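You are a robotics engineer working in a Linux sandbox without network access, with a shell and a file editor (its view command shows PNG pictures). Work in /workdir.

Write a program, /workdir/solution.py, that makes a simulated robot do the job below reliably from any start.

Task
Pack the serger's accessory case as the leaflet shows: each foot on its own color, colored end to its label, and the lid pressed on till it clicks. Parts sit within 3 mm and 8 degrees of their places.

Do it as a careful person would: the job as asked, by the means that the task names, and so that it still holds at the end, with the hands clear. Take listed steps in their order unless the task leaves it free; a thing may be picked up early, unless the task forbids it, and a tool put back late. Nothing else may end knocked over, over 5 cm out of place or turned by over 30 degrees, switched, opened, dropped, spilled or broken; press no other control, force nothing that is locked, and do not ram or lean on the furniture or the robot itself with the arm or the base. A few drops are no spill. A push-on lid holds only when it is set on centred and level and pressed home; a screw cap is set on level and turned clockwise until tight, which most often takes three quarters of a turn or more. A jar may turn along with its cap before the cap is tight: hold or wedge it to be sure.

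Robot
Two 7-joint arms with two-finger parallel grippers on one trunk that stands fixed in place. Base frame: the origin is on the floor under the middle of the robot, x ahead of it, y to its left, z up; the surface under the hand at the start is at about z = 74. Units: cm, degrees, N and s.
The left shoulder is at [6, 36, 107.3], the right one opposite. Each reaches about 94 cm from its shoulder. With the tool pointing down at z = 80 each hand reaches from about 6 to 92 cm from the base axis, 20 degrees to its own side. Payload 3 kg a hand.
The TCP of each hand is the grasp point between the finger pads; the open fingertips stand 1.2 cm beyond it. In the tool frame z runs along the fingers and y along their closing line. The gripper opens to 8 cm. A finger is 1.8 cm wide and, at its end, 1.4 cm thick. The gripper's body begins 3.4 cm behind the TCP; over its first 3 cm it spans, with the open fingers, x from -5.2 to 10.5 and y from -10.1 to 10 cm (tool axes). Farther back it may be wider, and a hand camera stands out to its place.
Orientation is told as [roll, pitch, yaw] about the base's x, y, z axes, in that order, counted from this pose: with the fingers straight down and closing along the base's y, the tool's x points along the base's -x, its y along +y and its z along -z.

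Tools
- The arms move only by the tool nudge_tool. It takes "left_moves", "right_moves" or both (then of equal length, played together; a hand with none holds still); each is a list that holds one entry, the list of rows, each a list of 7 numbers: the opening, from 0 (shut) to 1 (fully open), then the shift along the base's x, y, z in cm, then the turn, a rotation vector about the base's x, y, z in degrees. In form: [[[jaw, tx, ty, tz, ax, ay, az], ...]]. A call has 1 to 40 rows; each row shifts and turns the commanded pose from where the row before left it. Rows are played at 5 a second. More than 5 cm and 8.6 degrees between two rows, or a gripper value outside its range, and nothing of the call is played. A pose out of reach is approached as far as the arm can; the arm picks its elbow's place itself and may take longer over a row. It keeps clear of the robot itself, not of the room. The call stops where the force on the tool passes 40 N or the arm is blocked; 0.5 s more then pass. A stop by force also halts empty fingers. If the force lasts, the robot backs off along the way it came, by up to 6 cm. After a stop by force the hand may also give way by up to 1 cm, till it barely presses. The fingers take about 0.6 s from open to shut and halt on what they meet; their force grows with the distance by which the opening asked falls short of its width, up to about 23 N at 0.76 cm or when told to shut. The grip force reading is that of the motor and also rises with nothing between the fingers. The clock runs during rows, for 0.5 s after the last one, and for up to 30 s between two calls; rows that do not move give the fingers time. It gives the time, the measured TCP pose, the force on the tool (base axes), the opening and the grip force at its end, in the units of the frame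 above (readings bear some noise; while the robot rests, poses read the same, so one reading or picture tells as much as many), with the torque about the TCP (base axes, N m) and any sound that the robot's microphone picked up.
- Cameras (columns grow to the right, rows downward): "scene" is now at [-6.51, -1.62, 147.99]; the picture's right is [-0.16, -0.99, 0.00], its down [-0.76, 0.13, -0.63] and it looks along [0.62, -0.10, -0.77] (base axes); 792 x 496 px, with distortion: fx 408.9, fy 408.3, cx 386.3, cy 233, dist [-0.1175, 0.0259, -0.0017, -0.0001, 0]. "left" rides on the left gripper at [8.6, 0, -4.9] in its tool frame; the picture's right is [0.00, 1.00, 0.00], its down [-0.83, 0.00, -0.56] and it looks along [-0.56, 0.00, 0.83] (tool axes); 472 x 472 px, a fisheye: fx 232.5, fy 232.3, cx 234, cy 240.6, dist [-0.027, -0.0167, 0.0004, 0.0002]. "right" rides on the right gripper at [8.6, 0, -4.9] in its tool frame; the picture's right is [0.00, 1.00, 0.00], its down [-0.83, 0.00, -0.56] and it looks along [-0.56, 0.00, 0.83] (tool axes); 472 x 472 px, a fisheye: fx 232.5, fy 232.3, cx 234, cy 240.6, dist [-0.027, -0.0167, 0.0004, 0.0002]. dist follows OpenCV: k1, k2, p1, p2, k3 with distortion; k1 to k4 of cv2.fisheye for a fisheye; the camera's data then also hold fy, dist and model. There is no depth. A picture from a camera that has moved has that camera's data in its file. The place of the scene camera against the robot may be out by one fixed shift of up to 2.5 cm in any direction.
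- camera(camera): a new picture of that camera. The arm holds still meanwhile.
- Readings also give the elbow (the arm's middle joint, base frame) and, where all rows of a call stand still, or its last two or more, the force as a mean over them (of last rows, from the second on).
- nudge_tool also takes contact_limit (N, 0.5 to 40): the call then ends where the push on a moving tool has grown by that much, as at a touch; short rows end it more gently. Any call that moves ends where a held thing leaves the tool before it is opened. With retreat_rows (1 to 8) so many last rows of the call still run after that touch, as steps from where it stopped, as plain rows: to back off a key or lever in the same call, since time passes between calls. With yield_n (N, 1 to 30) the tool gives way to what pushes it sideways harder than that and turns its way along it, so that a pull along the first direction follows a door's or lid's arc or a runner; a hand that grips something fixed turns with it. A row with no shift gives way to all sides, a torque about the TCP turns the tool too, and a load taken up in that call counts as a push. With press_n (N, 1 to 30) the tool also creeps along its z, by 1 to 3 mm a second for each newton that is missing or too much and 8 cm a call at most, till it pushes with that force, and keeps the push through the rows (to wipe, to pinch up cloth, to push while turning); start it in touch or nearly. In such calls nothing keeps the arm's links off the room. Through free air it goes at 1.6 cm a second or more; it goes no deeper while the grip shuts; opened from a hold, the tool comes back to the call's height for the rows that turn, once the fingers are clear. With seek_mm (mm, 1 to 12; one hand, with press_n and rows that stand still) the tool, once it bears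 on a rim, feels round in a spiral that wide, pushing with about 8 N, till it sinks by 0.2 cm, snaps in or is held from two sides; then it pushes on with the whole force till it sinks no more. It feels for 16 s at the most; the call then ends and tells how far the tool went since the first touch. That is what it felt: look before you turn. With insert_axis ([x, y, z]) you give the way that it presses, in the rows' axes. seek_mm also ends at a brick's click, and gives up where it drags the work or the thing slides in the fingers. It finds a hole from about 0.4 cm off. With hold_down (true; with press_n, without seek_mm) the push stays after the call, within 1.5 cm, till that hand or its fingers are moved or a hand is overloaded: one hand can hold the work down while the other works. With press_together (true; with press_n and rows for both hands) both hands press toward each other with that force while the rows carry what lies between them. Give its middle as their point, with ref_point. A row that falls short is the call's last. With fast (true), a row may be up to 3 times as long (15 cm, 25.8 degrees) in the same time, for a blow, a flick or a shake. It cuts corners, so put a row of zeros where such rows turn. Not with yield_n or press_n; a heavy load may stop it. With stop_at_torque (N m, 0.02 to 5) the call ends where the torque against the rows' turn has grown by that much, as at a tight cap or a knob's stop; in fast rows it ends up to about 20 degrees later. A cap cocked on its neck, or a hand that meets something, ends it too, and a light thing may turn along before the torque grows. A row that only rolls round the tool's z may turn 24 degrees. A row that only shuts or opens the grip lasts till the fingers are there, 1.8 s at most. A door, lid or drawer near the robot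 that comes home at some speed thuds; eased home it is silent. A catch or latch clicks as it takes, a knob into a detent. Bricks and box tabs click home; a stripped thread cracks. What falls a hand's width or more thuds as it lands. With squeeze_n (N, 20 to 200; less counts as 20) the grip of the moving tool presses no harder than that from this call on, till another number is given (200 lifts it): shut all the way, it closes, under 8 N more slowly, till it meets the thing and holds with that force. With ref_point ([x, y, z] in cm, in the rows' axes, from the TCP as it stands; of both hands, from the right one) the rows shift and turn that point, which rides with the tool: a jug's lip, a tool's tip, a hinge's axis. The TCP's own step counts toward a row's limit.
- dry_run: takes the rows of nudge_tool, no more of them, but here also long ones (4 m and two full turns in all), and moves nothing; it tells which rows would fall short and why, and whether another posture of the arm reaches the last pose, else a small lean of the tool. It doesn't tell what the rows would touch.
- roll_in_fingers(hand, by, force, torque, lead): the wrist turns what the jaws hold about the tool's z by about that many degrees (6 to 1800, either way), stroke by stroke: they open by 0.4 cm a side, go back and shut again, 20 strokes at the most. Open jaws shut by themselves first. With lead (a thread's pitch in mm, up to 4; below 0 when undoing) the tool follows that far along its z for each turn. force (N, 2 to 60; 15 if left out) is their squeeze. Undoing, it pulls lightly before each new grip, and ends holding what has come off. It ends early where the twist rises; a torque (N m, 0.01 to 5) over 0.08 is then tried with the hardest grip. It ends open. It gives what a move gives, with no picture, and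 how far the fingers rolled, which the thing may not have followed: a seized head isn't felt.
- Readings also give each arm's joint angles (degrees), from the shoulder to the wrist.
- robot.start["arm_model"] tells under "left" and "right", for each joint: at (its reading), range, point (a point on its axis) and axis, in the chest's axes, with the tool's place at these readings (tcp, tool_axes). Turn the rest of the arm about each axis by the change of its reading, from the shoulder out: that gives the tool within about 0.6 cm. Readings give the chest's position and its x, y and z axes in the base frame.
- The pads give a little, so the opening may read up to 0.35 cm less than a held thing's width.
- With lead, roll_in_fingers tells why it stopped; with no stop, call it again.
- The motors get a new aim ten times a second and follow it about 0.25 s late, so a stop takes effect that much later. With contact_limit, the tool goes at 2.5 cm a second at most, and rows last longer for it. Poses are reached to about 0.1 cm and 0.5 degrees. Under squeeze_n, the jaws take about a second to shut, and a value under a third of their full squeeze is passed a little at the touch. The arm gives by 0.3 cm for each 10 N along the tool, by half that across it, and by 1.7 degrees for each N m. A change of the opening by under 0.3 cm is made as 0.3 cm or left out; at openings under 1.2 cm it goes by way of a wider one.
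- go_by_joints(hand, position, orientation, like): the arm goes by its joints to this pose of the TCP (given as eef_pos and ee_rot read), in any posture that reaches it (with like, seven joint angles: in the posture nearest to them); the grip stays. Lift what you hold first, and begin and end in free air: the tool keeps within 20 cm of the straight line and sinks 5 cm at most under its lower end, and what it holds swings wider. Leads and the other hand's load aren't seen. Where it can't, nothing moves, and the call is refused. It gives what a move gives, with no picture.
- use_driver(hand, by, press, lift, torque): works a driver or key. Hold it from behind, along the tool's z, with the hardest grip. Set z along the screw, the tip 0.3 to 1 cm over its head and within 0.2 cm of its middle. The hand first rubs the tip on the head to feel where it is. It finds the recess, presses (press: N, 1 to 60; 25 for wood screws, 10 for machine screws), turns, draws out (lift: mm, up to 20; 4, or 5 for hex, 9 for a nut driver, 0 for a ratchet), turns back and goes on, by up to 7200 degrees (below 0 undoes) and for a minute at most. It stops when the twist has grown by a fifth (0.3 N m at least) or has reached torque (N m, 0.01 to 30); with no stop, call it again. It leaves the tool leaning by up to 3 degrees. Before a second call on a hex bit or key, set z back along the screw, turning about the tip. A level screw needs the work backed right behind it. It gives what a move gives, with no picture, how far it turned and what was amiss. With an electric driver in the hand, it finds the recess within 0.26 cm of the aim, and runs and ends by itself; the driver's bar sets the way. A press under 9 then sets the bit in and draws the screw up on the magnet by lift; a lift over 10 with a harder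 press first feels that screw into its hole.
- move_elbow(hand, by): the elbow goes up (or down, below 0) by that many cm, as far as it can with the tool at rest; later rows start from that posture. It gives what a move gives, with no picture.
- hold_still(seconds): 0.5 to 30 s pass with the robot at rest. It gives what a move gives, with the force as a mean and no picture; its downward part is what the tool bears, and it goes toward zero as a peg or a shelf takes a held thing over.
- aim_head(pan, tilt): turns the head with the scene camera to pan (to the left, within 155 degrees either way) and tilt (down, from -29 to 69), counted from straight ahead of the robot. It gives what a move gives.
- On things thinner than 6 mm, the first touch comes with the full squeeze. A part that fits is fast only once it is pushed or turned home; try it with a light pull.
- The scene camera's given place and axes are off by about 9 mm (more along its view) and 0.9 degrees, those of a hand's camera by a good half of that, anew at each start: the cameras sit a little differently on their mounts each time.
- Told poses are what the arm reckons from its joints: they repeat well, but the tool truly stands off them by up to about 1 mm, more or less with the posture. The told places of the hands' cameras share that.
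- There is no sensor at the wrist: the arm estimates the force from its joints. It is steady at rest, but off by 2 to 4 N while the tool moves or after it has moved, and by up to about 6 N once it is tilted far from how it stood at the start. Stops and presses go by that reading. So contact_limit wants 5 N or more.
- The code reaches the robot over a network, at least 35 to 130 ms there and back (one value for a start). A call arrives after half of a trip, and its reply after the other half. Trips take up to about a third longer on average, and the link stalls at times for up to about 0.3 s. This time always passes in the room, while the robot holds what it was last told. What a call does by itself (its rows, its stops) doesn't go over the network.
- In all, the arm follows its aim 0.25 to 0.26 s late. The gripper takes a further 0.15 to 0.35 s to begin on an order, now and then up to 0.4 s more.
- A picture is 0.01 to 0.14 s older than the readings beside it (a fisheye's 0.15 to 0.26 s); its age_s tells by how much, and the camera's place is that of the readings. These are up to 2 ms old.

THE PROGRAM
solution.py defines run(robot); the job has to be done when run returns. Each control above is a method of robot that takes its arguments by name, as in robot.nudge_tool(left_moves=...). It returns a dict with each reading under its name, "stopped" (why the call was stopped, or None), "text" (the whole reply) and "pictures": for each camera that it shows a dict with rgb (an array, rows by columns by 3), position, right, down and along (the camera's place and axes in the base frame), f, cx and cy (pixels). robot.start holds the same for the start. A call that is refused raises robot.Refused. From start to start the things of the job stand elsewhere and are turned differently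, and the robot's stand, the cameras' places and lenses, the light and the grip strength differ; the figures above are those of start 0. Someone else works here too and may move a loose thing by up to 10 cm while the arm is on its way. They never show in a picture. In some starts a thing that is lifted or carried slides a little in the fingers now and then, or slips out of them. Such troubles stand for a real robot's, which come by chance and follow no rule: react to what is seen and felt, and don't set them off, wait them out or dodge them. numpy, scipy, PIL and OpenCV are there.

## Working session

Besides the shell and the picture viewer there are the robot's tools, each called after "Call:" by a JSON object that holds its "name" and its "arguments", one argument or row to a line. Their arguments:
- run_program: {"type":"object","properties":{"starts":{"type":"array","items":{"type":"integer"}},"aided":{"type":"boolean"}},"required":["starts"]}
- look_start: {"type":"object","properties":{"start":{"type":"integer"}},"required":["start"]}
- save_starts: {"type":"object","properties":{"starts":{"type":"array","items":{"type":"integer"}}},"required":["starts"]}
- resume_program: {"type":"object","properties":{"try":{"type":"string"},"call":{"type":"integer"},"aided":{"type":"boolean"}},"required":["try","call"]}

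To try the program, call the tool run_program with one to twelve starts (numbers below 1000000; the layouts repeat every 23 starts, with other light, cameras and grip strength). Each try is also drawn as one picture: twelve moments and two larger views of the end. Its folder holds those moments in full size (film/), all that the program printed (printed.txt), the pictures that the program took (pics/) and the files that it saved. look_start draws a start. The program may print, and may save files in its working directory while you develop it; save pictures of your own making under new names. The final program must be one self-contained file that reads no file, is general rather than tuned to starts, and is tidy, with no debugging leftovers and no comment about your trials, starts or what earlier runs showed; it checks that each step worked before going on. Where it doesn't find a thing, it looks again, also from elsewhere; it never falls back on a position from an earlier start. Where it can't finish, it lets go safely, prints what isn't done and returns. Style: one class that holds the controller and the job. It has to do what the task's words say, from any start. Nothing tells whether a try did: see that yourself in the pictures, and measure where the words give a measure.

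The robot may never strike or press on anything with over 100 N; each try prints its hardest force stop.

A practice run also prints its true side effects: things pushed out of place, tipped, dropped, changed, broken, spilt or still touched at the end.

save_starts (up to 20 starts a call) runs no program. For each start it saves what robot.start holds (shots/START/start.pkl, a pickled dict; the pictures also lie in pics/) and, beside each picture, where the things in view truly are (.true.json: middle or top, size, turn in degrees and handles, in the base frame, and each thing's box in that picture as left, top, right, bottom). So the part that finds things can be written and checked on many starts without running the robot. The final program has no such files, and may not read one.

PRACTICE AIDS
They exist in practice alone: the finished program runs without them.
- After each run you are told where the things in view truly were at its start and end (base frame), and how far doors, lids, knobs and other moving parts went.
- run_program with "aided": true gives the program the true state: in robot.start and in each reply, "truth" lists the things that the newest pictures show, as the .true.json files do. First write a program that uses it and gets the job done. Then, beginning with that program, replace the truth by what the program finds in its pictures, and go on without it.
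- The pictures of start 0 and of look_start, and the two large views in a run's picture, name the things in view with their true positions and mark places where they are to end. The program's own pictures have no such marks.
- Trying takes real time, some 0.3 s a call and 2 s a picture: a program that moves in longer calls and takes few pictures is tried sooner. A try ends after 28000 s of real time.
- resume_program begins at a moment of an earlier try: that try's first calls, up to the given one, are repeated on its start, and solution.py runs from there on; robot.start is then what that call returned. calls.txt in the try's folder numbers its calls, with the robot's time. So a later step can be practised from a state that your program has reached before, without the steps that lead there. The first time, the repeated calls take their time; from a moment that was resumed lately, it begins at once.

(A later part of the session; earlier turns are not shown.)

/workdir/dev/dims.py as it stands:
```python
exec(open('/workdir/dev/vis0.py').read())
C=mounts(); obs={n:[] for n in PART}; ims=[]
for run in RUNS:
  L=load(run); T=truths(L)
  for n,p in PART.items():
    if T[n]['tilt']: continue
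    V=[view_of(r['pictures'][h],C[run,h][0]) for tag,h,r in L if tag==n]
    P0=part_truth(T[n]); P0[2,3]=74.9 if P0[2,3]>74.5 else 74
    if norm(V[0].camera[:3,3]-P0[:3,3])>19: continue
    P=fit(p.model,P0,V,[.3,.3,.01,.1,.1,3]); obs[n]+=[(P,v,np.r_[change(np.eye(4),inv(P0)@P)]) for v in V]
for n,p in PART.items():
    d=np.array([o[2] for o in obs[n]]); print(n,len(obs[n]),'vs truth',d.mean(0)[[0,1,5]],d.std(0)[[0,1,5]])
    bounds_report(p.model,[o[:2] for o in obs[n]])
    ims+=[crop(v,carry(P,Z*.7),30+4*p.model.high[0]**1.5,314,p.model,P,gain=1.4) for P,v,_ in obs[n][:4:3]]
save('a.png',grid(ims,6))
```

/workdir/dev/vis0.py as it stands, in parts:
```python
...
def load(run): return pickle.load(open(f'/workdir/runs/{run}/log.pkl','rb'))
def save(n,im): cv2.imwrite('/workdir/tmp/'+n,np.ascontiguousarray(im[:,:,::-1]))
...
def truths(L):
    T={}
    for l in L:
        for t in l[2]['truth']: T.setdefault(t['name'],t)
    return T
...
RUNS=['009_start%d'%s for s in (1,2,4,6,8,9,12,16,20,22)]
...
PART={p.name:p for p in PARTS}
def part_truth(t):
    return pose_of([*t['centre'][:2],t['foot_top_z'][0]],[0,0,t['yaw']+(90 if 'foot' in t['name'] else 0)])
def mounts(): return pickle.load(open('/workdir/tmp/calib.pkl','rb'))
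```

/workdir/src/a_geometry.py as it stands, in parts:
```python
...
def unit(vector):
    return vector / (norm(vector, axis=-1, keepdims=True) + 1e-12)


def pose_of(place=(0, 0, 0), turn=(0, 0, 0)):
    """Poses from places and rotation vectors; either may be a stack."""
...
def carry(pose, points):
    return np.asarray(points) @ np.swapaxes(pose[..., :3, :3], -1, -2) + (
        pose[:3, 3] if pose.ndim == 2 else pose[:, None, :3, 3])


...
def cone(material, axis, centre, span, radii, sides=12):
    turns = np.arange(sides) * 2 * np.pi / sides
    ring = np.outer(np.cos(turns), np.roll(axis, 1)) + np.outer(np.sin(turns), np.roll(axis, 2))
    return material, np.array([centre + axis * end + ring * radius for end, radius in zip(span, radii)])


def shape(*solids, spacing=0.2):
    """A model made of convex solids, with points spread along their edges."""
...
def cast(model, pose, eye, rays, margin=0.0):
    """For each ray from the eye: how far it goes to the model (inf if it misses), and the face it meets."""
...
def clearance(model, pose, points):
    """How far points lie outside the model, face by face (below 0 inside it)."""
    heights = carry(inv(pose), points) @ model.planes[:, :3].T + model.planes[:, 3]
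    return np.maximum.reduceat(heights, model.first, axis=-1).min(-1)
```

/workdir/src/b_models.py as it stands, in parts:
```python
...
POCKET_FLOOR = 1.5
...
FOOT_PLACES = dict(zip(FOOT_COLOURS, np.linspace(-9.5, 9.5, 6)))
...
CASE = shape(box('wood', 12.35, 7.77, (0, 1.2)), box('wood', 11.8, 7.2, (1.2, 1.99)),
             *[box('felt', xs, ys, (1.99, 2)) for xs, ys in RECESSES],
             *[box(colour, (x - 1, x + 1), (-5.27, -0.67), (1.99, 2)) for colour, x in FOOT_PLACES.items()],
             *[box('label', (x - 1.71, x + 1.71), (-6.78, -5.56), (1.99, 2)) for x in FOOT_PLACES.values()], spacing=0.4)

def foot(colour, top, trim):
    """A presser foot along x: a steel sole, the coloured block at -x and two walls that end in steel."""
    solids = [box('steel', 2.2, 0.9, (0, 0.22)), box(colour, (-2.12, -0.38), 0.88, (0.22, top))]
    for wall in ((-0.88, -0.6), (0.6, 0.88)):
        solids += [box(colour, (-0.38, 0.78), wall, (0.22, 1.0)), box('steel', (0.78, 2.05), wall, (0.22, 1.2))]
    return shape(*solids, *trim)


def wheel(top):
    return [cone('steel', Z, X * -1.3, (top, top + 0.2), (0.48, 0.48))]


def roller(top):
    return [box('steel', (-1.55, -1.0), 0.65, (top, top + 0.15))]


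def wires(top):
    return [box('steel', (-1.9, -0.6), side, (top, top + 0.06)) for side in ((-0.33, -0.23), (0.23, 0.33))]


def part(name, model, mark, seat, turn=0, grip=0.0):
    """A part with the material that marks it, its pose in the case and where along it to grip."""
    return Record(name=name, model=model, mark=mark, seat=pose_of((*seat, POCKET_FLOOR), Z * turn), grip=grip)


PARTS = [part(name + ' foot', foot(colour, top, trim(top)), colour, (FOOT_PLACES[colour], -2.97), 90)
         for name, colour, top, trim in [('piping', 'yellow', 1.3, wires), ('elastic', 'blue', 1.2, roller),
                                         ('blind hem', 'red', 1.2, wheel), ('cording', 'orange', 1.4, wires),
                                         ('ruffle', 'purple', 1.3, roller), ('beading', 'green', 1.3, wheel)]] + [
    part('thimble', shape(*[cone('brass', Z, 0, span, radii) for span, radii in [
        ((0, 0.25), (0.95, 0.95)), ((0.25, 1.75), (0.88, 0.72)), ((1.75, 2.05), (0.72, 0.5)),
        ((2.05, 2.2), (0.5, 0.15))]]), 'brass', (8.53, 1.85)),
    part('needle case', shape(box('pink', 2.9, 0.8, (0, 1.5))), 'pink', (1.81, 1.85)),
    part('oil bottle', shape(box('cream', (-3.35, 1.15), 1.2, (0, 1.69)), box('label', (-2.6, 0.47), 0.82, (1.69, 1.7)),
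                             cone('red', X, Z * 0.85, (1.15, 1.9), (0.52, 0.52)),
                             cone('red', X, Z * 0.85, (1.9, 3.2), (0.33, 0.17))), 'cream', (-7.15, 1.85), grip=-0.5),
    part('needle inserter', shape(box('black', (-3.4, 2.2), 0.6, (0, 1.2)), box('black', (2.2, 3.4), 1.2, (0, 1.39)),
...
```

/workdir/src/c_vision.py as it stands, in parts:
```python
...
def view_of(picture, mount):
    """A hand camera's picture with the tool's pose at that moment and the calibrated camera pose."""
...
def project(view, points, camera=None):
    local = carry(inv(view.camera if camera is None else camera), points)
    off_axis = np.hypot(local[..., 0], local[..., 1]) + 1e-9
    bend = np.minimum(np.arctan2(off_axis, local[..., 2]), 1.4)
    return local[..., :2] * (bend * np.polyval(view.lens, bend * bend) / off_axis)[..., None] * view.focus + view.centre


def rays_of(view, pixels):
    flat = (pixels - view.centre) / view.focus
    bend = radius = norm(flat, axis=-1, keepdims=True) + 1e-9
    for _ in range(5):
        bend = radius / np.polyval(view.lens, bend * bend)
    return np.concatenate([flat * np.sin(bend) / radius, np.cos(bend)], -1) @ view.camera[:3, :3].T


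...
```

View /workdir/tmp/a.png

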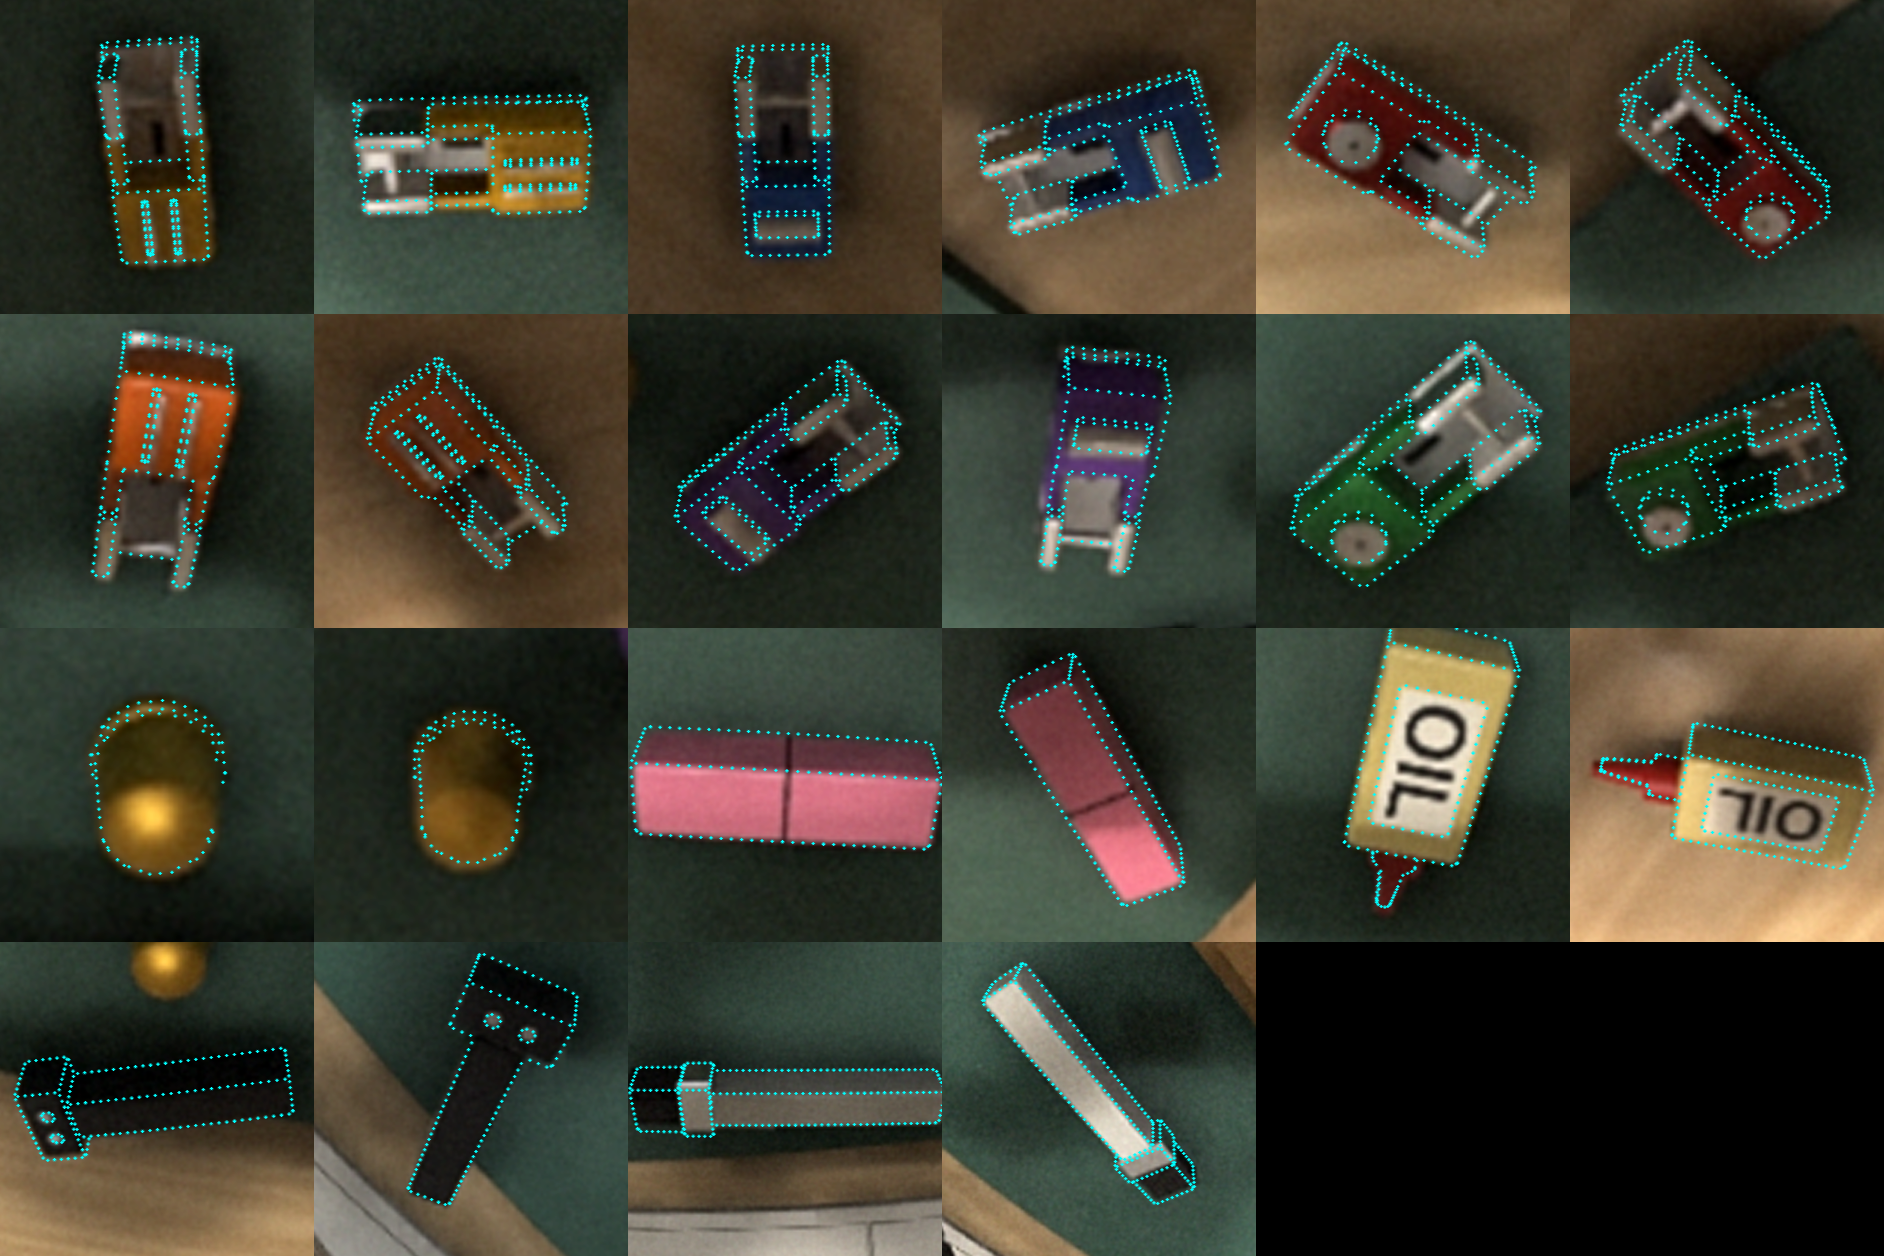

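```bash
cd /workdir; python3 - <<'E'
s=open('src/b_models.py').read()
i=s.index('\ndef foot')
s=s[:i]+'''
def foot(colour, top, trim):
    """A presser foot along x: a steel sole, the coloured block at -x and two walls that end in steel."""
    solids = [box('steel', 2.18, 0.87, (0.05, 0.22)), box(colour, (-2.09, -0.35), 0.87, (0.22, top))]
    for side in (-1, 1):
        solids += [box(colour, (-0.35, 0.85), (0.61 * side, 0.89 * side), (0.22, 1.04)),
                   box('steel', (0.85, 2.07), (0.57 * side, 0.83 * side), (0.22, 1.19))]
    trims = {'wheel': [cone('steel', Z, X * -1.27, (top, top + 0.32), (0.48, 0.48))],
             'roller': [box('steel', (-1.45, -1.0), 0.65, (top, top + 0.16))],
             'wires': [box('steel', (-1.87, -0.47), ys, (top, top + 0.07)) for ys in ((-0.33, -0.23), (0.23, 0.33))]}
    return shape(*solids, *trims[trim])


def part(name, model, mark, seat, turn=0, grip=0.0):
    """A part with the material that marks it, its pose in the case and where along it to grip."""
    return Record(name=name, model=model, mark=mark, seat=pose_of((*seat, POCKET_FLOOR), Z * turn), grip=grip)


PARTS = [part(name + ' foot', foot(colour, top, trim), colour, (FOOT_PLACES[colour], -2.97), 90)
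         for name, colour, top, trim in [('piping', 'yellow', 1.34, 'wires'), ('elastic', 'blue', 1.22, 'roller'),
                                         ('blind hem', 'red', 1.18, 'wheel'), ('cording', 'orange', 1.47, 'wires'),
                                         ('ruffle', 'purple', 1.38, 'roller'), ('beading', 'green', 1.3, 'wheel')]] + [
    part('thimble', shape(*[cone('brass', Z, 0, span, radii) for span, radii in [
        ((0, 0.22), (0.95, 0.95)), ((0.22, 1.77), (0.87, 0.77)), ((1.77, 2.08), (0.77, 0.55)),
        ((2.08, 2.2), (0.55, 0.15))]]), 'brass', (8.53, 1.85)),
    part('needle case', shape(box('pink', 2.85, 0.76, (0.08, 1.45))), 'pink', (1.81, 1.85)),
    part('oil bottle', shape(box('cream', (-3.3, 1.1), 1.15, (0.08, 1.65)), box('label', (-2.57, 0.44), 0.8, (1.65, 1.7)),
                             cone('red', X, Z * 0.85, (1.1, 1.95), (0.52, 0.52)),
                             cone('red', X, Z * 0.85, (1.95, 3.3), (0.33, 0.17))), 'cream', (-7.15, 1.85), grip=-0.5),
    part('needle inserter', shape(box('black', (-3.4, 2.22), 0.6, (0, 1.22)), box('black', (2.22, 3.38), 1.17, (0, 1.38)),
                                  *[box('steel', (2.66, 2.94), ys, (1.38, 1.4)) for ys in ((-0.54, -0.26), (0.26, 0.54))]),
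         'black', (6.03, 5.35), grip=0.3),
    part('looper brush', shape(box('white', (-4.8, 2.25), 0.59, (0, 1.21)), box('steel', (2.25, 3.14), 0.72, (0, 1.25)),
                               box('black', (3.14, 4.76), 0.84, (0.03, 1.16))), 'white', (-5.7, 5.35), grip=0.5)]

'''
open('src/b_models.py','w').write(s)
E
python3 dev/dims.py | grep -A4 -E "^(thimble|needle|oil|looper|blind|bead)" | cut -c1-110; python3 dev/dims.py | grep "vs truth"
cat > dev/colours.py <<'E'
exec(open('/workdir/dev/vis0.py').read())
C=mounts(); S={}
def add(k,v,px,run):
    img=cv2.GaussianBlur(v.rgb.astype(np.float32),(0,0),0.8)
    if len(px): S.setdefault(k,[]).append((run,img[px[:,1],px[:,0]],v.tag))
def labels(v,model,P):
    uv=project(v,carry(P,model.corners)); lo=np.clip(uv.min(0).astype(int)-25,0,471); hi=np.clip(uv.max(0).astype(int)+25,1,472)
    r,c=np.mgrid[lo[1]:hi[1],lo[0]:hi[0]]; px=np.stack([c,r],-1)
    d,f=cast(model,P,v.camera[:3,3],rays_of(v,px.reshape(-1,2)))
    lab=np.where(np.isfinite(d),model.materials[model.owner[f]],'').reshape(r.shape)
    return px,lab
for run in RUNS:
  L=load(run); T=truths(L); b=T['accessory board']; B=pose_of([*b['centre'][:2],74],[0,0,b['yaw']+90])
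  for n,p in PART.items():
    if T[n]['tilt']: continue
    V=[(view_of(r['pictures'][h],C[run,h][0]),h) for tag,h,r in L if tag==n]
    P0=part_truth(T[n]); P0[2,3]=74.9 if P0[2,3]>74.5 else 74
    P=fit(p.model,P0,[v for v,_ in V],[.3,.3,.01,.1,.1,3])
    for v,h in V:
        v.tag=n; px,lab=labels(v,p.model,P)
        for m in set(p.model.materials):
            k=cv2.erode((lab==m).astype(np.uint8),np.ones((3,3),np.uint8))>0
            add(m,v,px[k][::2],run+h)
        k=cv2.erode((lab=='').astype(np.uint8),np.ones((5,5),np.uint8))>0; q=px[k][::9]; q=q[(q[:,1]<300)&(norm(q-v.centre,axis=1)<215)]
        ry=rays_of(v,q); e=v.camera[:3,3]; G=e+ry*((74.5-e[2])/ry[:,2])[:,None]; G[:,2]=74.5
        ok=np.ones(len(G),bool)
        for nn,t in T.items():
            if nn in PART and nn!=n: ok&=norm(G[:,:2]-t['centre'][:2],axis=1)>t['size'][0]/2+3.5
        ok&=clearance(CASE,C[run,h][1],G+[0,0,1])>3; ok&=G[:,0]<b['centre'][0]+17
        loc=abs(carry(inv(B),G)); cl=np.maximum(loc[:,0]-15,loc[:,1]-38)
        add('mat',v,q[ok&(cl<-1.5)],run+h); add('table',v,q[ok&(cl>1.5)],run+h)
  for tag,h,r in L:
    if tag=='case':
        v=view_of(r['pictures'][h],C[run,h][0]); v.tag=tag; px,lab=labels(v,CASE,C[run,h][1])
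        for m in set(CASE.materials):
            k=(cv2.erode((lab==m).astype(np.uint8),np.ones((7,7),np.uint8))>0)&(px[...,1]<300)&(norm(px-v.centre,axis=-1)<215)
            add('case '+m,v,px[k][::(40 if m=='wood' else 5)],run+h)
pickle.dump(S,open('tmp/colours.pkl','wb'))
E
python3 dev/colours.py; python3 -c "import matplotlib; print(matplotlib.__version__)"
```

```text
blind hem foot 14 vs truth [ 0.077 -0.039 -0.018] [0.04  0.1   0.884]
steel    -2.18 ( -2.18)   2.18 (  2.18)  -0.87 ( -0.85)   0.87 (  0.86)   0.05 (  0.09)   0.22 (  0.23)
red      -2.09 ( -2.07)  -0.35 ( -0.38)  -0.87 ( -0.86)   0.87 (  0.86)   0.22 (  0.26)   1.18 (  1.19)
red      -0.35 ( -0.32)   0.85 (  0.86)  -0.89 ( -0.91)  -0.61 ( -0.60)   0.22 (  0.20)   1.04 (  1.08)
steel     0.85 (  0.85)   2.07 (  2.07)  -0.83 ( -0.82)  -0.57 ( -0.57)   0.22 (  0.22)   1.19 (  1.21)
--
beading foot 14 vs truth [-0.096 -0.034 -0.277] [0.075 0.059 1.074]
steel    -2.18 ( -2.18)   2.18 (  2.18)  -0.87 ( -0.86)   0.87 (  0.84)   0.05 (  0.12)   0.22 (  0.22)
green    -2.09 ( -2.07)  -0.35 ( -0.37)  -0.87 ( -0.86)   0.87 (  0.85)   0.22 (  0.24)   1.30 (  1.31)
green    -0.35 ( -0.32)   0.85 (  0.87)  -0.89 ( -0.88)  -0.61 ( -0.61)   0.22 (  0.23)   1.04 (  1.07)
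steel     0.85 (  0.86)   2.07 (  2.10)  -0.83 ( -0.81)  -0.57 ( -0.57)   0.22 (  0.24)   1.19 (  1.25)
--
thimble 16 vs truth [-0.025 -0.05  -0.019] [0.1   0.071 0.535]
brass    -0.95 (  --- )   0.95 (  --- )  -0.95 (  --- )   0.95 (  --- )   0.00 (  0.12)   0.22 (  0.15)
brass    -0.87 (  --- )   0.87 (  --- )  -0.87 (  --- )   0.87 (  --- )   0.22 (  0.15)   1.77 (  1.72)
brass    -0.77 (  --- )   0.77 (  --- )  -0.77 (  --- )   0.77 (  --- )   1.77 (  1.72)   2.08 (  2.09)
brass    -0.55 (  --- )   0.55 (  --- )  -0.55 (  --- )   0.55 (  --- )   2.08 (  2.09)   2.20 (  --- )
needle case 16 vs truth [ 0.006 -0.033  0.044] [0.084 0.086 0.322]
pink     -2.85 ( -2.85)   2.85 (  2.85)  -0.76 ( -0.76)   0.76 (  0.76)   0.08 (  0.07)   1.45 (  1.44)
oil bottle 12 vs truth [ 0.048  0.005 -0.016] [0.042 0.094 0.536]
cream    -3.30 ( -3.28)   1.10 (  1.10)  -1.15 ( -1.15)   1.15 (  1.15)   0.08 (  0.10)   1.65 (  1.64)
label    -2.57 ( -2.57)   0.44 (  0.42)  -0.80 ( -0.79)   0.80 (  0.80)   1.65 (  1.71)   1.70 (  1.72)
red       1.10 (  1.04)   1.95 (  2.02)  -0.52 ( -0.57)   0.52 (  0.56)   0.33 (  --- )   1.37 (  --- )
red       1.95 (  1.85)   3.30 (  3.37)  -0.33 (  --- )   0.33 (  --- )   0.52 (  --- )   1.18 (  --- )
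needle inserter 8 vs truth [ 0.042  0.026 -0.29 ] [0.107 0.078 0.346]
black    -3.40 ( -3.41)   2.22 (  2.32)  -0.60 ( -0.61)   0.60 (  0.61)   0.00 ( -0.03)   1.22 (  1.28)
black     2.22 (  2.24)   3.38 (  3.38)  -1.17 ( -1.17)   1.17 (  1.16)   0.00 ( -0.02)   1.38 (  1.37)
steel     2.66 (  2.68)   2.94 (  2.94)  -0.54 ( -0.53)  -0.26 ( -0.26)   1.38 (  1.39)   1.40 (  --- )
steel     2.66 (  2.67)   2.94 (  2.93)   0.26 (  0.28)   0.54 (  0.54)   1.38 (  1.39)   1.40 (  --- )
looper brush 16 vs truth [0.022 0.026 0.267] [0.116 0.129 0.437]
white    -4.80 ( -4.83)   2.25 (  2.25)  -0.59 ( -0.58)   0.59 (  0.58)   0.00 (  0.02)   1.21 (  1.23)
steel     2.25 (  2.25)   3.14 (  3.14)  -0.72 ( -0.74)   0.72 (  0.75)   0.00 ( -0.22)   1.25 (  1.22)
black     3.14 (  3.15)   4.76 (  4.76)  -0.84 ( -0.83)   0.84 (  0.84)   0.03 (  0.06)   1.16 (  1.04)
piping foot 12 vs truth [ 0.013 -0.003 -0.133] [0.086 0.091 1.117]
elastic foot 16 vs truth [ 0.028  0.029 -0.184] [0.094 0.088 0.731]
blind hem foot 14 vs truth [ 0.077 -0.039 -0.018] [0.04  0.1   0.884]
cording foot 18 vs truth [ 0.053 -0.041  0.464] [0.071 0.075 1.071]
ruffle foot 14 vs truth [ 0.015  0.047 -0.313] [0.084 0.073 0.759]
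beading foot 14 vs truth [-0.096 -0.034 -0.277] [0.075 0.059 1.074]
thimble 16 vs truth [-0.025 -0.05  -0.019] [0.1   0.071 0.535]
needle case 16 vs truth [ 0.006 -0.033  0.044] [0.084 0.086 0.322]
oil bottle 12 vs truth [ 0.048  0.005 -0.016] [0.042 0.094 0.536]
needle inserter 8 vs truth [ 0.042  0.026 -0.29 ] [0.107 0.078 0.346]
looper brush 16 vs truth [0.022 0.026 0.267] [0.116 0.129 0.437]Traceback (most recent call last):
  File "<string>", line 1, in <module>
    import matplotlib; print(matplotlib.__version__)
    ^^^^^^^^^^^^^^^^^
ModuleNotFoundError: No module named 'matplotlib'
```

```bash
cd /workdir; cat > tmp/v.py <<'E'
exec(open('/workdir/dev/vis0.py').read())
S=pickle.load(open('tmp/colours.pkl','rb'))
col={'mat':(0,120,100),'table':(200,170,120),'steel':(160,160,160),'yellow':(255,230,0),'blue':(40,80,255),'red':(255,0,0),'orange':(255,130,0),'purple':(170,0,255),'green':(0,255,0),'brass':(130,110,0),'pink':(255,120,200),'cream':(255,255,170),'label':(255,255,255),'black':(70,70,70),'white':(180,220,255),'case wood':(150,80,30)}
def feat(p,k=6): 
    l=np.log(p+k); return np.c_[l[:,0]-l[:,1],l[:,2]-l[:,1],np.log(p.max(1)+k)]
A=np.zeros((900,900,3),np.uint8); B=A.copy()
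rng=np.random.default_rng(0)
for m in S:
    p=np.vstack([a[1] for a in S[m]]); f=feat(p)
    print('%-12s'%m,len(p),np.percentile(f,[2,50,98],axis=0).T.round(2).tolist())
    if m in col:
        f=f[rng.choice(len(f),1500)]
        for x,y,z in f:
            cv2.circle(A,(int(300+x*330),int(300-y*300)),1,col[m],-1)
            cv2.circle(B,(int(300+x*330),int(880-(z-1.8)*230)),1,col[m],-1)
save('a.png',np.hstack([A,B]))
for m in ('mat','table','case label','case wood'):
    print(m,np.array([np.median(feat(np.vstack([a[1] for a in S[m] if a[0]==r+'left'])),0)[:2] for r in RUNS]).round(2).tolist())
E
python3 tmp/v.py
```

```text
steel        27165 [[-0.17, 0.08, 0.34], [-0.4, -0.11, 0.03], [3.09, 4.24, 5.07]]
red          5522 [[0.41, 1.07, 1.39], [-0.4, -0.16, -0.03], [3.17, 4.2, 4.86]]
table        44525 [[0.1, 0.21, 0.31], [-0.45, -0.33, -0.23], [3.8, 4.46, 5.13]]
orange       6532 [[0.32, 0.7, 0.85], [-1.22, -0.77, -0.18], [3.37, 4.35, 5.08]]
mat          74600 [[-0.31, -0.21, -0.1], [-0.29, -0.17, -0.11], [3.11, 3.81, 4.38]]
green        3841 [[-0.83, -0.55, -0.07], [-0.9, -0.66, -0.28], [2.77, 3.71, 4.32]]
brass        5620 [[0.1, 0.3, 0.54], [-1.4, -1.02, -0.69], [3.37, 4.25, 5.13]]
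pink         19171 [[0.41, 0.58, 0.66], [0.0, 0.11, 0.17], [3.8, 4.77, 5.25]]
label        4927 [[-0.02, 0.07, 0.19], [-0.24, -0.13, -0.07], [3.61, 4.69, 5.21]]
cream        7388 [[0.06, 0.15, 0.25], [-0.62, -0.49, -0.37], [3.67, 4.55, 5.14]]
black        14589 [[-0.18, 0.07, 0.22], [-0.3, -0.1, 0.01], [2.18, 3.2, 3.85]]
white        16933 [[-0.02, 0.06, 0.15], [-0.19, -0.11, -0.05], [3.8, 4.51, 5.19]]
case wood    39497 [[0.18, 0.28, 0.37], [-0.57, -0.43, -0.32], [3.94, 4.87, 5.26]]
case felt    63863 [[0.01, 0.12, 0.24], [-0.27, -0.11, -0.04], [2.92, 3.92, 4.32]]
case label   20411 [[-0.03, 0.06, 0.15], [-0.2, -0.11, -0.06], [4.02, 4.81, 5.25]]
case red     11198 [[0.68, 1.1, 1.46], [-0.33, -0.11, -0.04], [4.04, 4.83, 5.16]]
case purple  12339 [[0.28, 0.4, 0.57], [0.14, 0.59, 0.73], [3.49, 4.48, 4.84]]
case blue    12812 [[-0.59, -0.36, 0.05], [0.19, 0.54, 0.63], [3.71, 4.54, 4.9]]
case orange  10480 [[0.53, 0.72, 0.84], [-1.23, -0.78, -0.5], [4.11, 5.01, 5.34]]
case yellow  13402 [[0.24, 0.33, 0.41], [-1.86, -1.33, -0.86], [4.26, 4.98, 5.28]]
case green   13094 [[-0.86, -0.66, -0.11], [-0.9, -0.68, -0.51], [3.61, 4.42, 4.73]]
yellow       4608 [[0.17, 0.32, 0.45], [-1.76, -1.16, -0.39], [3.44, 4.25, 4.92]]
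blue         4819 [[-0.51, -0.26, 0.05], [0.1, 0.47, 0.62], [3.12, 3.93, 4.52]]
purple       4215 [[0.13, 0.38, 0.54], [0.07, 0.52, 0.8], [2.78, 3.65, 4.5]]
mat [[-0.20000000298023224, -0.18000000715255737], [-0.17000000178813934, -0.2199999988079071], [-0.1899999976158142, -0.1599999964237213], [-0.23000000417232513, -0.15000000596046448], [-0.20000000298023224, -0.1599999964237213], [-0.20999999344348907, -0.15000000596046448], [-0.12999999523162842, -0.23999999463558197], [-0.1899999976158142, -0.18000000715255737], [-0.30000001192092896, -0.11999999731779099], [-0.20999999344348907, -0.17000000178813934]]
table [[0.1899999976158142, -0.3100000023841858], [0.23999999463558197, -0.36000001430511475], [0.23000000417232513, -0.3199999928474426], [0.1899999976158142, -0.3100000023841858], [0.20999999344348907, -0.3100000023841858], [0.1899999976158142, -0.28999999165534973], [0.2800000011920929, -0.4000000059604645], [0.2199999988079071, -0.3400000035762787], [0.11999999731779099, -0.2800000011920929], [0.20000000298023224, -0.3199999928474426]]
case label [[0.07000000029802322, -0.12999999523162842], [0.09000000357627869, -0.12999999523162842], [0.07999999821186066, -0.10000000149011612], [0.03999999910593033, -0.09000000357627869], [0.07000000029802322, -0.10999999940395355], [0.05999999865889549, -0.07999999821186066], [0.15000000596046448, -0.18000000715255737], [0.07000000029802322, -0.12999999523162842], [-0.029999999329447746, -0.07000000029802322], [0.05999999865889549, -0.10999999940395355]]
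case wood [[0.27000001072883606, -0.4300000071525574], [0.3100000023841858, -0.44999998807907104], [0.28999999165534973, -0.4300000071525574], [0.25999999046325684, -0.4099999964237213], [0.28999999165534973, -0.4300000071525574], [0.27000001072883606, -0.4099999964237213], [0.3499999940395355, -0.49000000953674316], [0.28999999165534973, -0.44999998807907104], [0.1899999976158142, -0.38999998569488525], [0.2800000011920929, -0.4300000071525574]]
```

View /workdir/tmp/a.png

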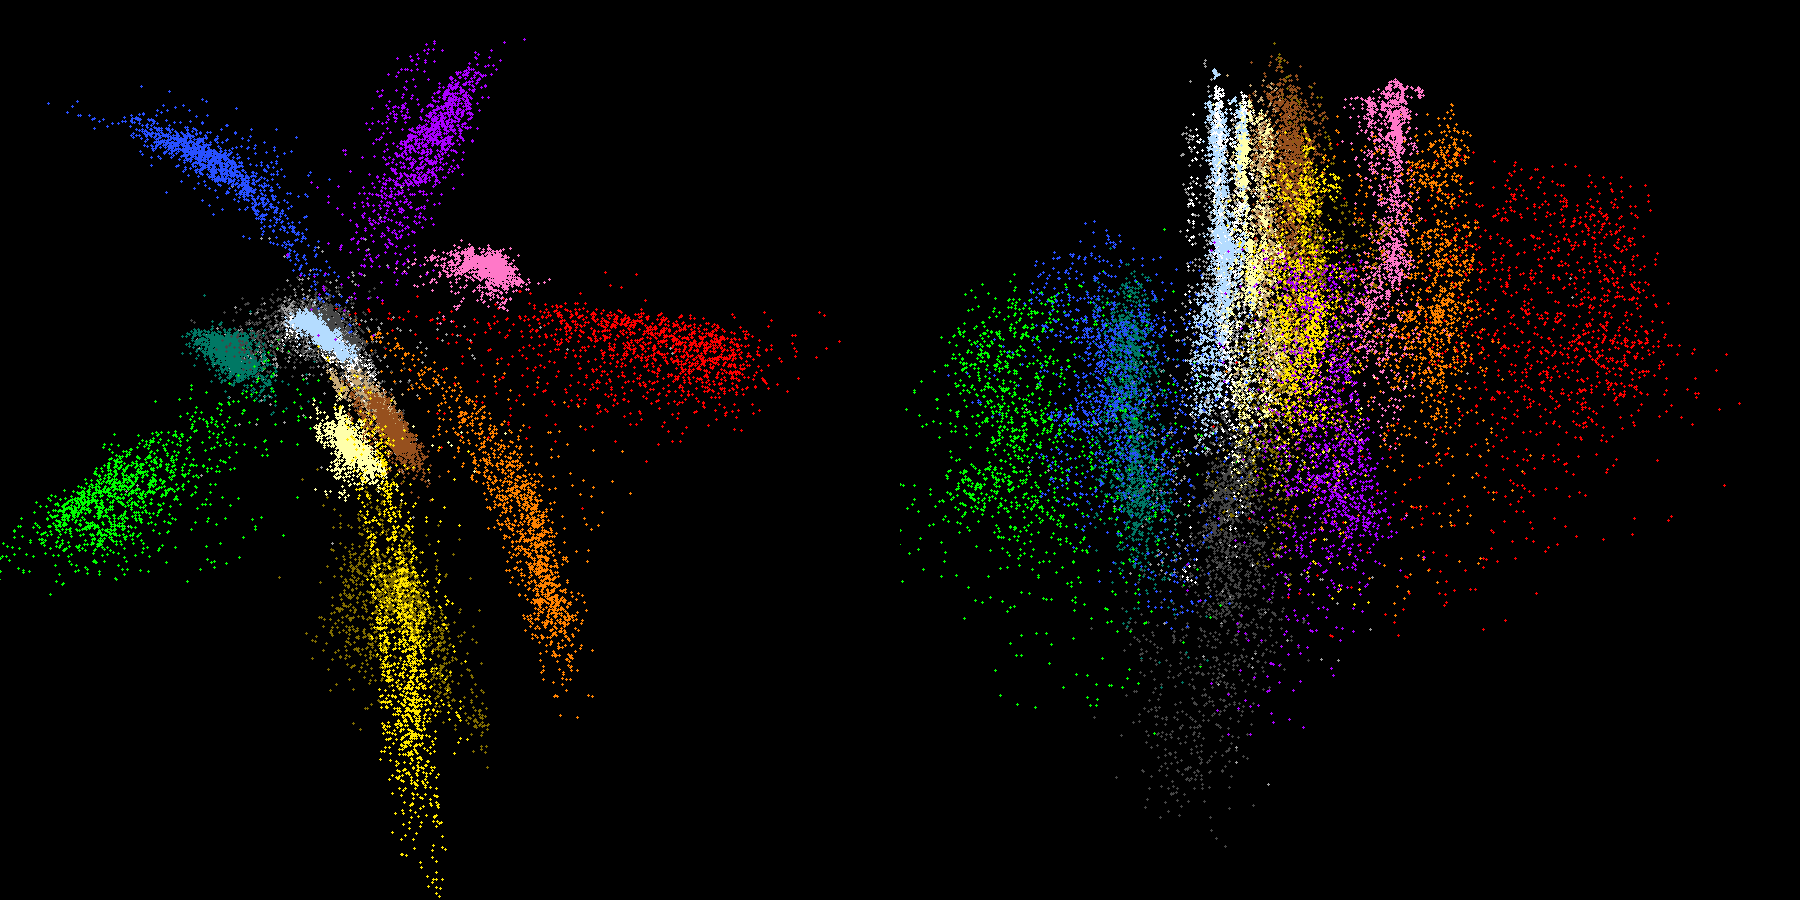

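```bash
cd /workdir; cat > tmp/v.py <<'E'
exec(open('/workdir/dev/vis0.py').read())
S=pickle.load(open('tmp/colours.pkl','rb'))
def feat(p,k=3): 
    l=np.log(p+k); return np.c_[l[:,0]-l[:,1],l[:,2]-l[:,1],np.log(p.max(1)+k)]
W={}
for r in set(a[0] for a in S['case wood']):
    W[r]=np.median(feat(np.vstack([a[1] for a in S['case wood'] if a[0]==r])),0)[:2]-np.array([0.22,-0.33])
print(np.mean(list(W.values()),0),np.std(list(W.values()),0))
def show(name,f):
    m=np.median(f,0); u=unit(m[:2]); q=np.c_[(f[:,:2]-m[:2])@u,(f[:,:2]-m[:2])@[-u[1],u[0]],f[:,2]-m[2]]
    lo,hi=np.percentile(q,[3,97],axis=0); print('%-14s'%name,m.round(2),'mid',((lo+hi)/2).round(2),'sig',((hi-lo)/3.76).round(3))
for m in sorted(S):
    f=np.vstack([feat(a[1])-[*W[a[0]],0] for a in S[m]]); show(m,f)
    if m in('mat','table','black'):
        for lo,hi in((0,2.8),(2.8,3.2),(3.2,3.6),(3.6,4.2),(4.2,4.8),(4.8,9)):
            k=(f[:,2]>lo)&(f[:,2]<hi)
            if k.sum()>50: show('  %s %d'%(hi,k.sum()),f[k])
E
python3 tmp/v.py
```

```text
[ 0.068 -0.119] [0.034 0.031]
black          [0.01 0.   3.07] mid [-0.09 -0.07 -0.3 ] sig [0.104 0.103 0.504]
  2.8 4840     [-0.06 -0.02  2.41] mid [ 0.03  0.08 -0.19] sig [0.129 0.13  0.298]
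  3.2 3914     [ 0.03 -0.01  3.02] mid [-0.01 -0.06 -0.02] sig [0.099 0.08  0.101]
  3.6 4737     [0.02 0.02 3.38] mid [-0.04 -0.03  0.01] sig [0.053 0.06  0.098]
  4.2 1041     [0.   0.03 3.69] mid [-0.09  0.01  0.15] sig [0.08  0.101 0.128]
  4.8 57       [ 0.02 -0.06  4.34] mid [0.05 0.02 0.1 ] sig [0.07  0.025 0.124]
blue           [-0.37  0.63  3.87] mid [-0.09  0.02 -0.11] sig [0.199 0.085 0.379]
brass          [ 0.26 -1.01  4.21] mid [ 0.08 -0.06 -0.04] sig [0.226 0.087 0.454]
case blue      [-0.45  0.69  4.51] mid [-0.14  0.01 -0.22] sig [0.18  0.088 0.306]
case felt      [0.05 0.01 3.86] mid [ 0.03 -0.07 -0.29] sig [0.035 0.057 0.362]
case green     [-0.76 -0.6   4.38] mid [-0.08  0.1  -0.24] sig [0.218 0.074 0.282]
case label     [-0.    0.01  4.79] mid [-0.02 -0.   -0.15] sig [0.026 0.009 0.305]
case orange    [ 0.68 -0.72  4.98] mid [ 0.07 -0.1  -0.25] sig [0.202 0.117 0.308]
case purple    [0.36 0.74 4.45] mid [-0.1  -0.06 -0.3 ] sig [0.162 0.048 0.344]
case red       [1.08 0.   4.8 ] mid [ 0.04 -0.1  -0.23] sig [0.223 0.077 0.288]
case wood      [ 0.22 -0.33  4.85] mid [ 0.01 -0.01 -0.24] sig [0.062 0.02  0.324]
case yellow    [ 0.27 -1.3   4.96] mid [ 0.07 -0.01 -0.19] sig [0.287 0.052 0.253]
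cream          [ 0.09 -0.39  4.52] mid [ 0.03  0.   -0.14] sig [0.073 0.028 0.382]
green          [-0.68 -0.63  3.64] mid [-0.09  0.06 -0.14] sig [0.267 0.084 0.402]
label          [ 0.01 -0.01  4.66] mid [ 0.03 -0.   -0.25] sig [0.034 0.015 0.409]
mat            [-0.29 -0.06  3.75] mid [ 0.    0.03 -0.06] sig [0.035 0.04  0.336]
  2.8 696      [-0.27 -0.16  2.63] mid [-0.02  0.02 -0.16] sig [0.09  0.069 0.17 ]
  3.2 4890     [-0.28 -0.14  3.11] mid [-0.01  0.01 -0.09] sig [0.055 0.049 0.093]
  3.6 24498    [-0.29 -0.11  3.41] mid [-0.  0. -0.] sig [0.037 0.035 0.097]
  4.2 36446    [-0.29 -0.05  3.94] mid [-0.    0.01 -0.04] sig [0.032 0.021 0.15 ]
  4.8 8070     [-0.3  -0.04  4.27] mid [-0.    0.    0.05] sig [0.028 0.01  0.061]
orange         [ 0.68 -0.75  4.31] mid [-0.11 -0.06 -0.09] sig [0.321 0.139 0.437]
pink           [0.54 0.23 4.75] mid [-0.04 -0.   -0.24] sig [0.043 0.03  0.38 ]
purple         [0.37 0.7  3.57] mid [-0.07 -0.02 -0.  ] sig [0.23  0.056 0.462]
red            [ 1.11 -0.07  4.15] mid [-0.15 -0.08 -0.18] sig [0.263 0.1   0.444]
steel          [0.01 0.   4.2 ] mid [-0.01 -0.08 -0.18] sig [0.117 0.1   0.52 ]
table          [ 0.15 -0.22  4.43] mid [ 0.01 -0.   -0.  ] sig [0.053 0.015 0.344]
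  3.6 347      [ 0.18 -0.31  3.51] mid [ 0.03  0.01 -0.09] sig [0.061 0.034 0.091]
  4.2 14811    [ 0.17 -0.27  4.02] mid [ 0.   -0.   -0.07] sig [0.044 0.018 0.125]
  4.8 19890    [ 0.15 -0.22  4.5 ] mid [-0.02  0.    0.  ] sig [0.039 0.012 0.149]
  9 9472       [ 0.13 -0.2   4.94] mid [-0.01 -0.    0.06] sig [0.034 0.01  0.104]
white          [-0.   -0.    4.48] mid [-0.   -0.01 -0.02] sig [0.026 0.035 0.363]
yellow         [ 0.27 -1.2   4.21] mid [-0.05 -0.02 -0.06] sig [0.43  0.075 0.383]
```

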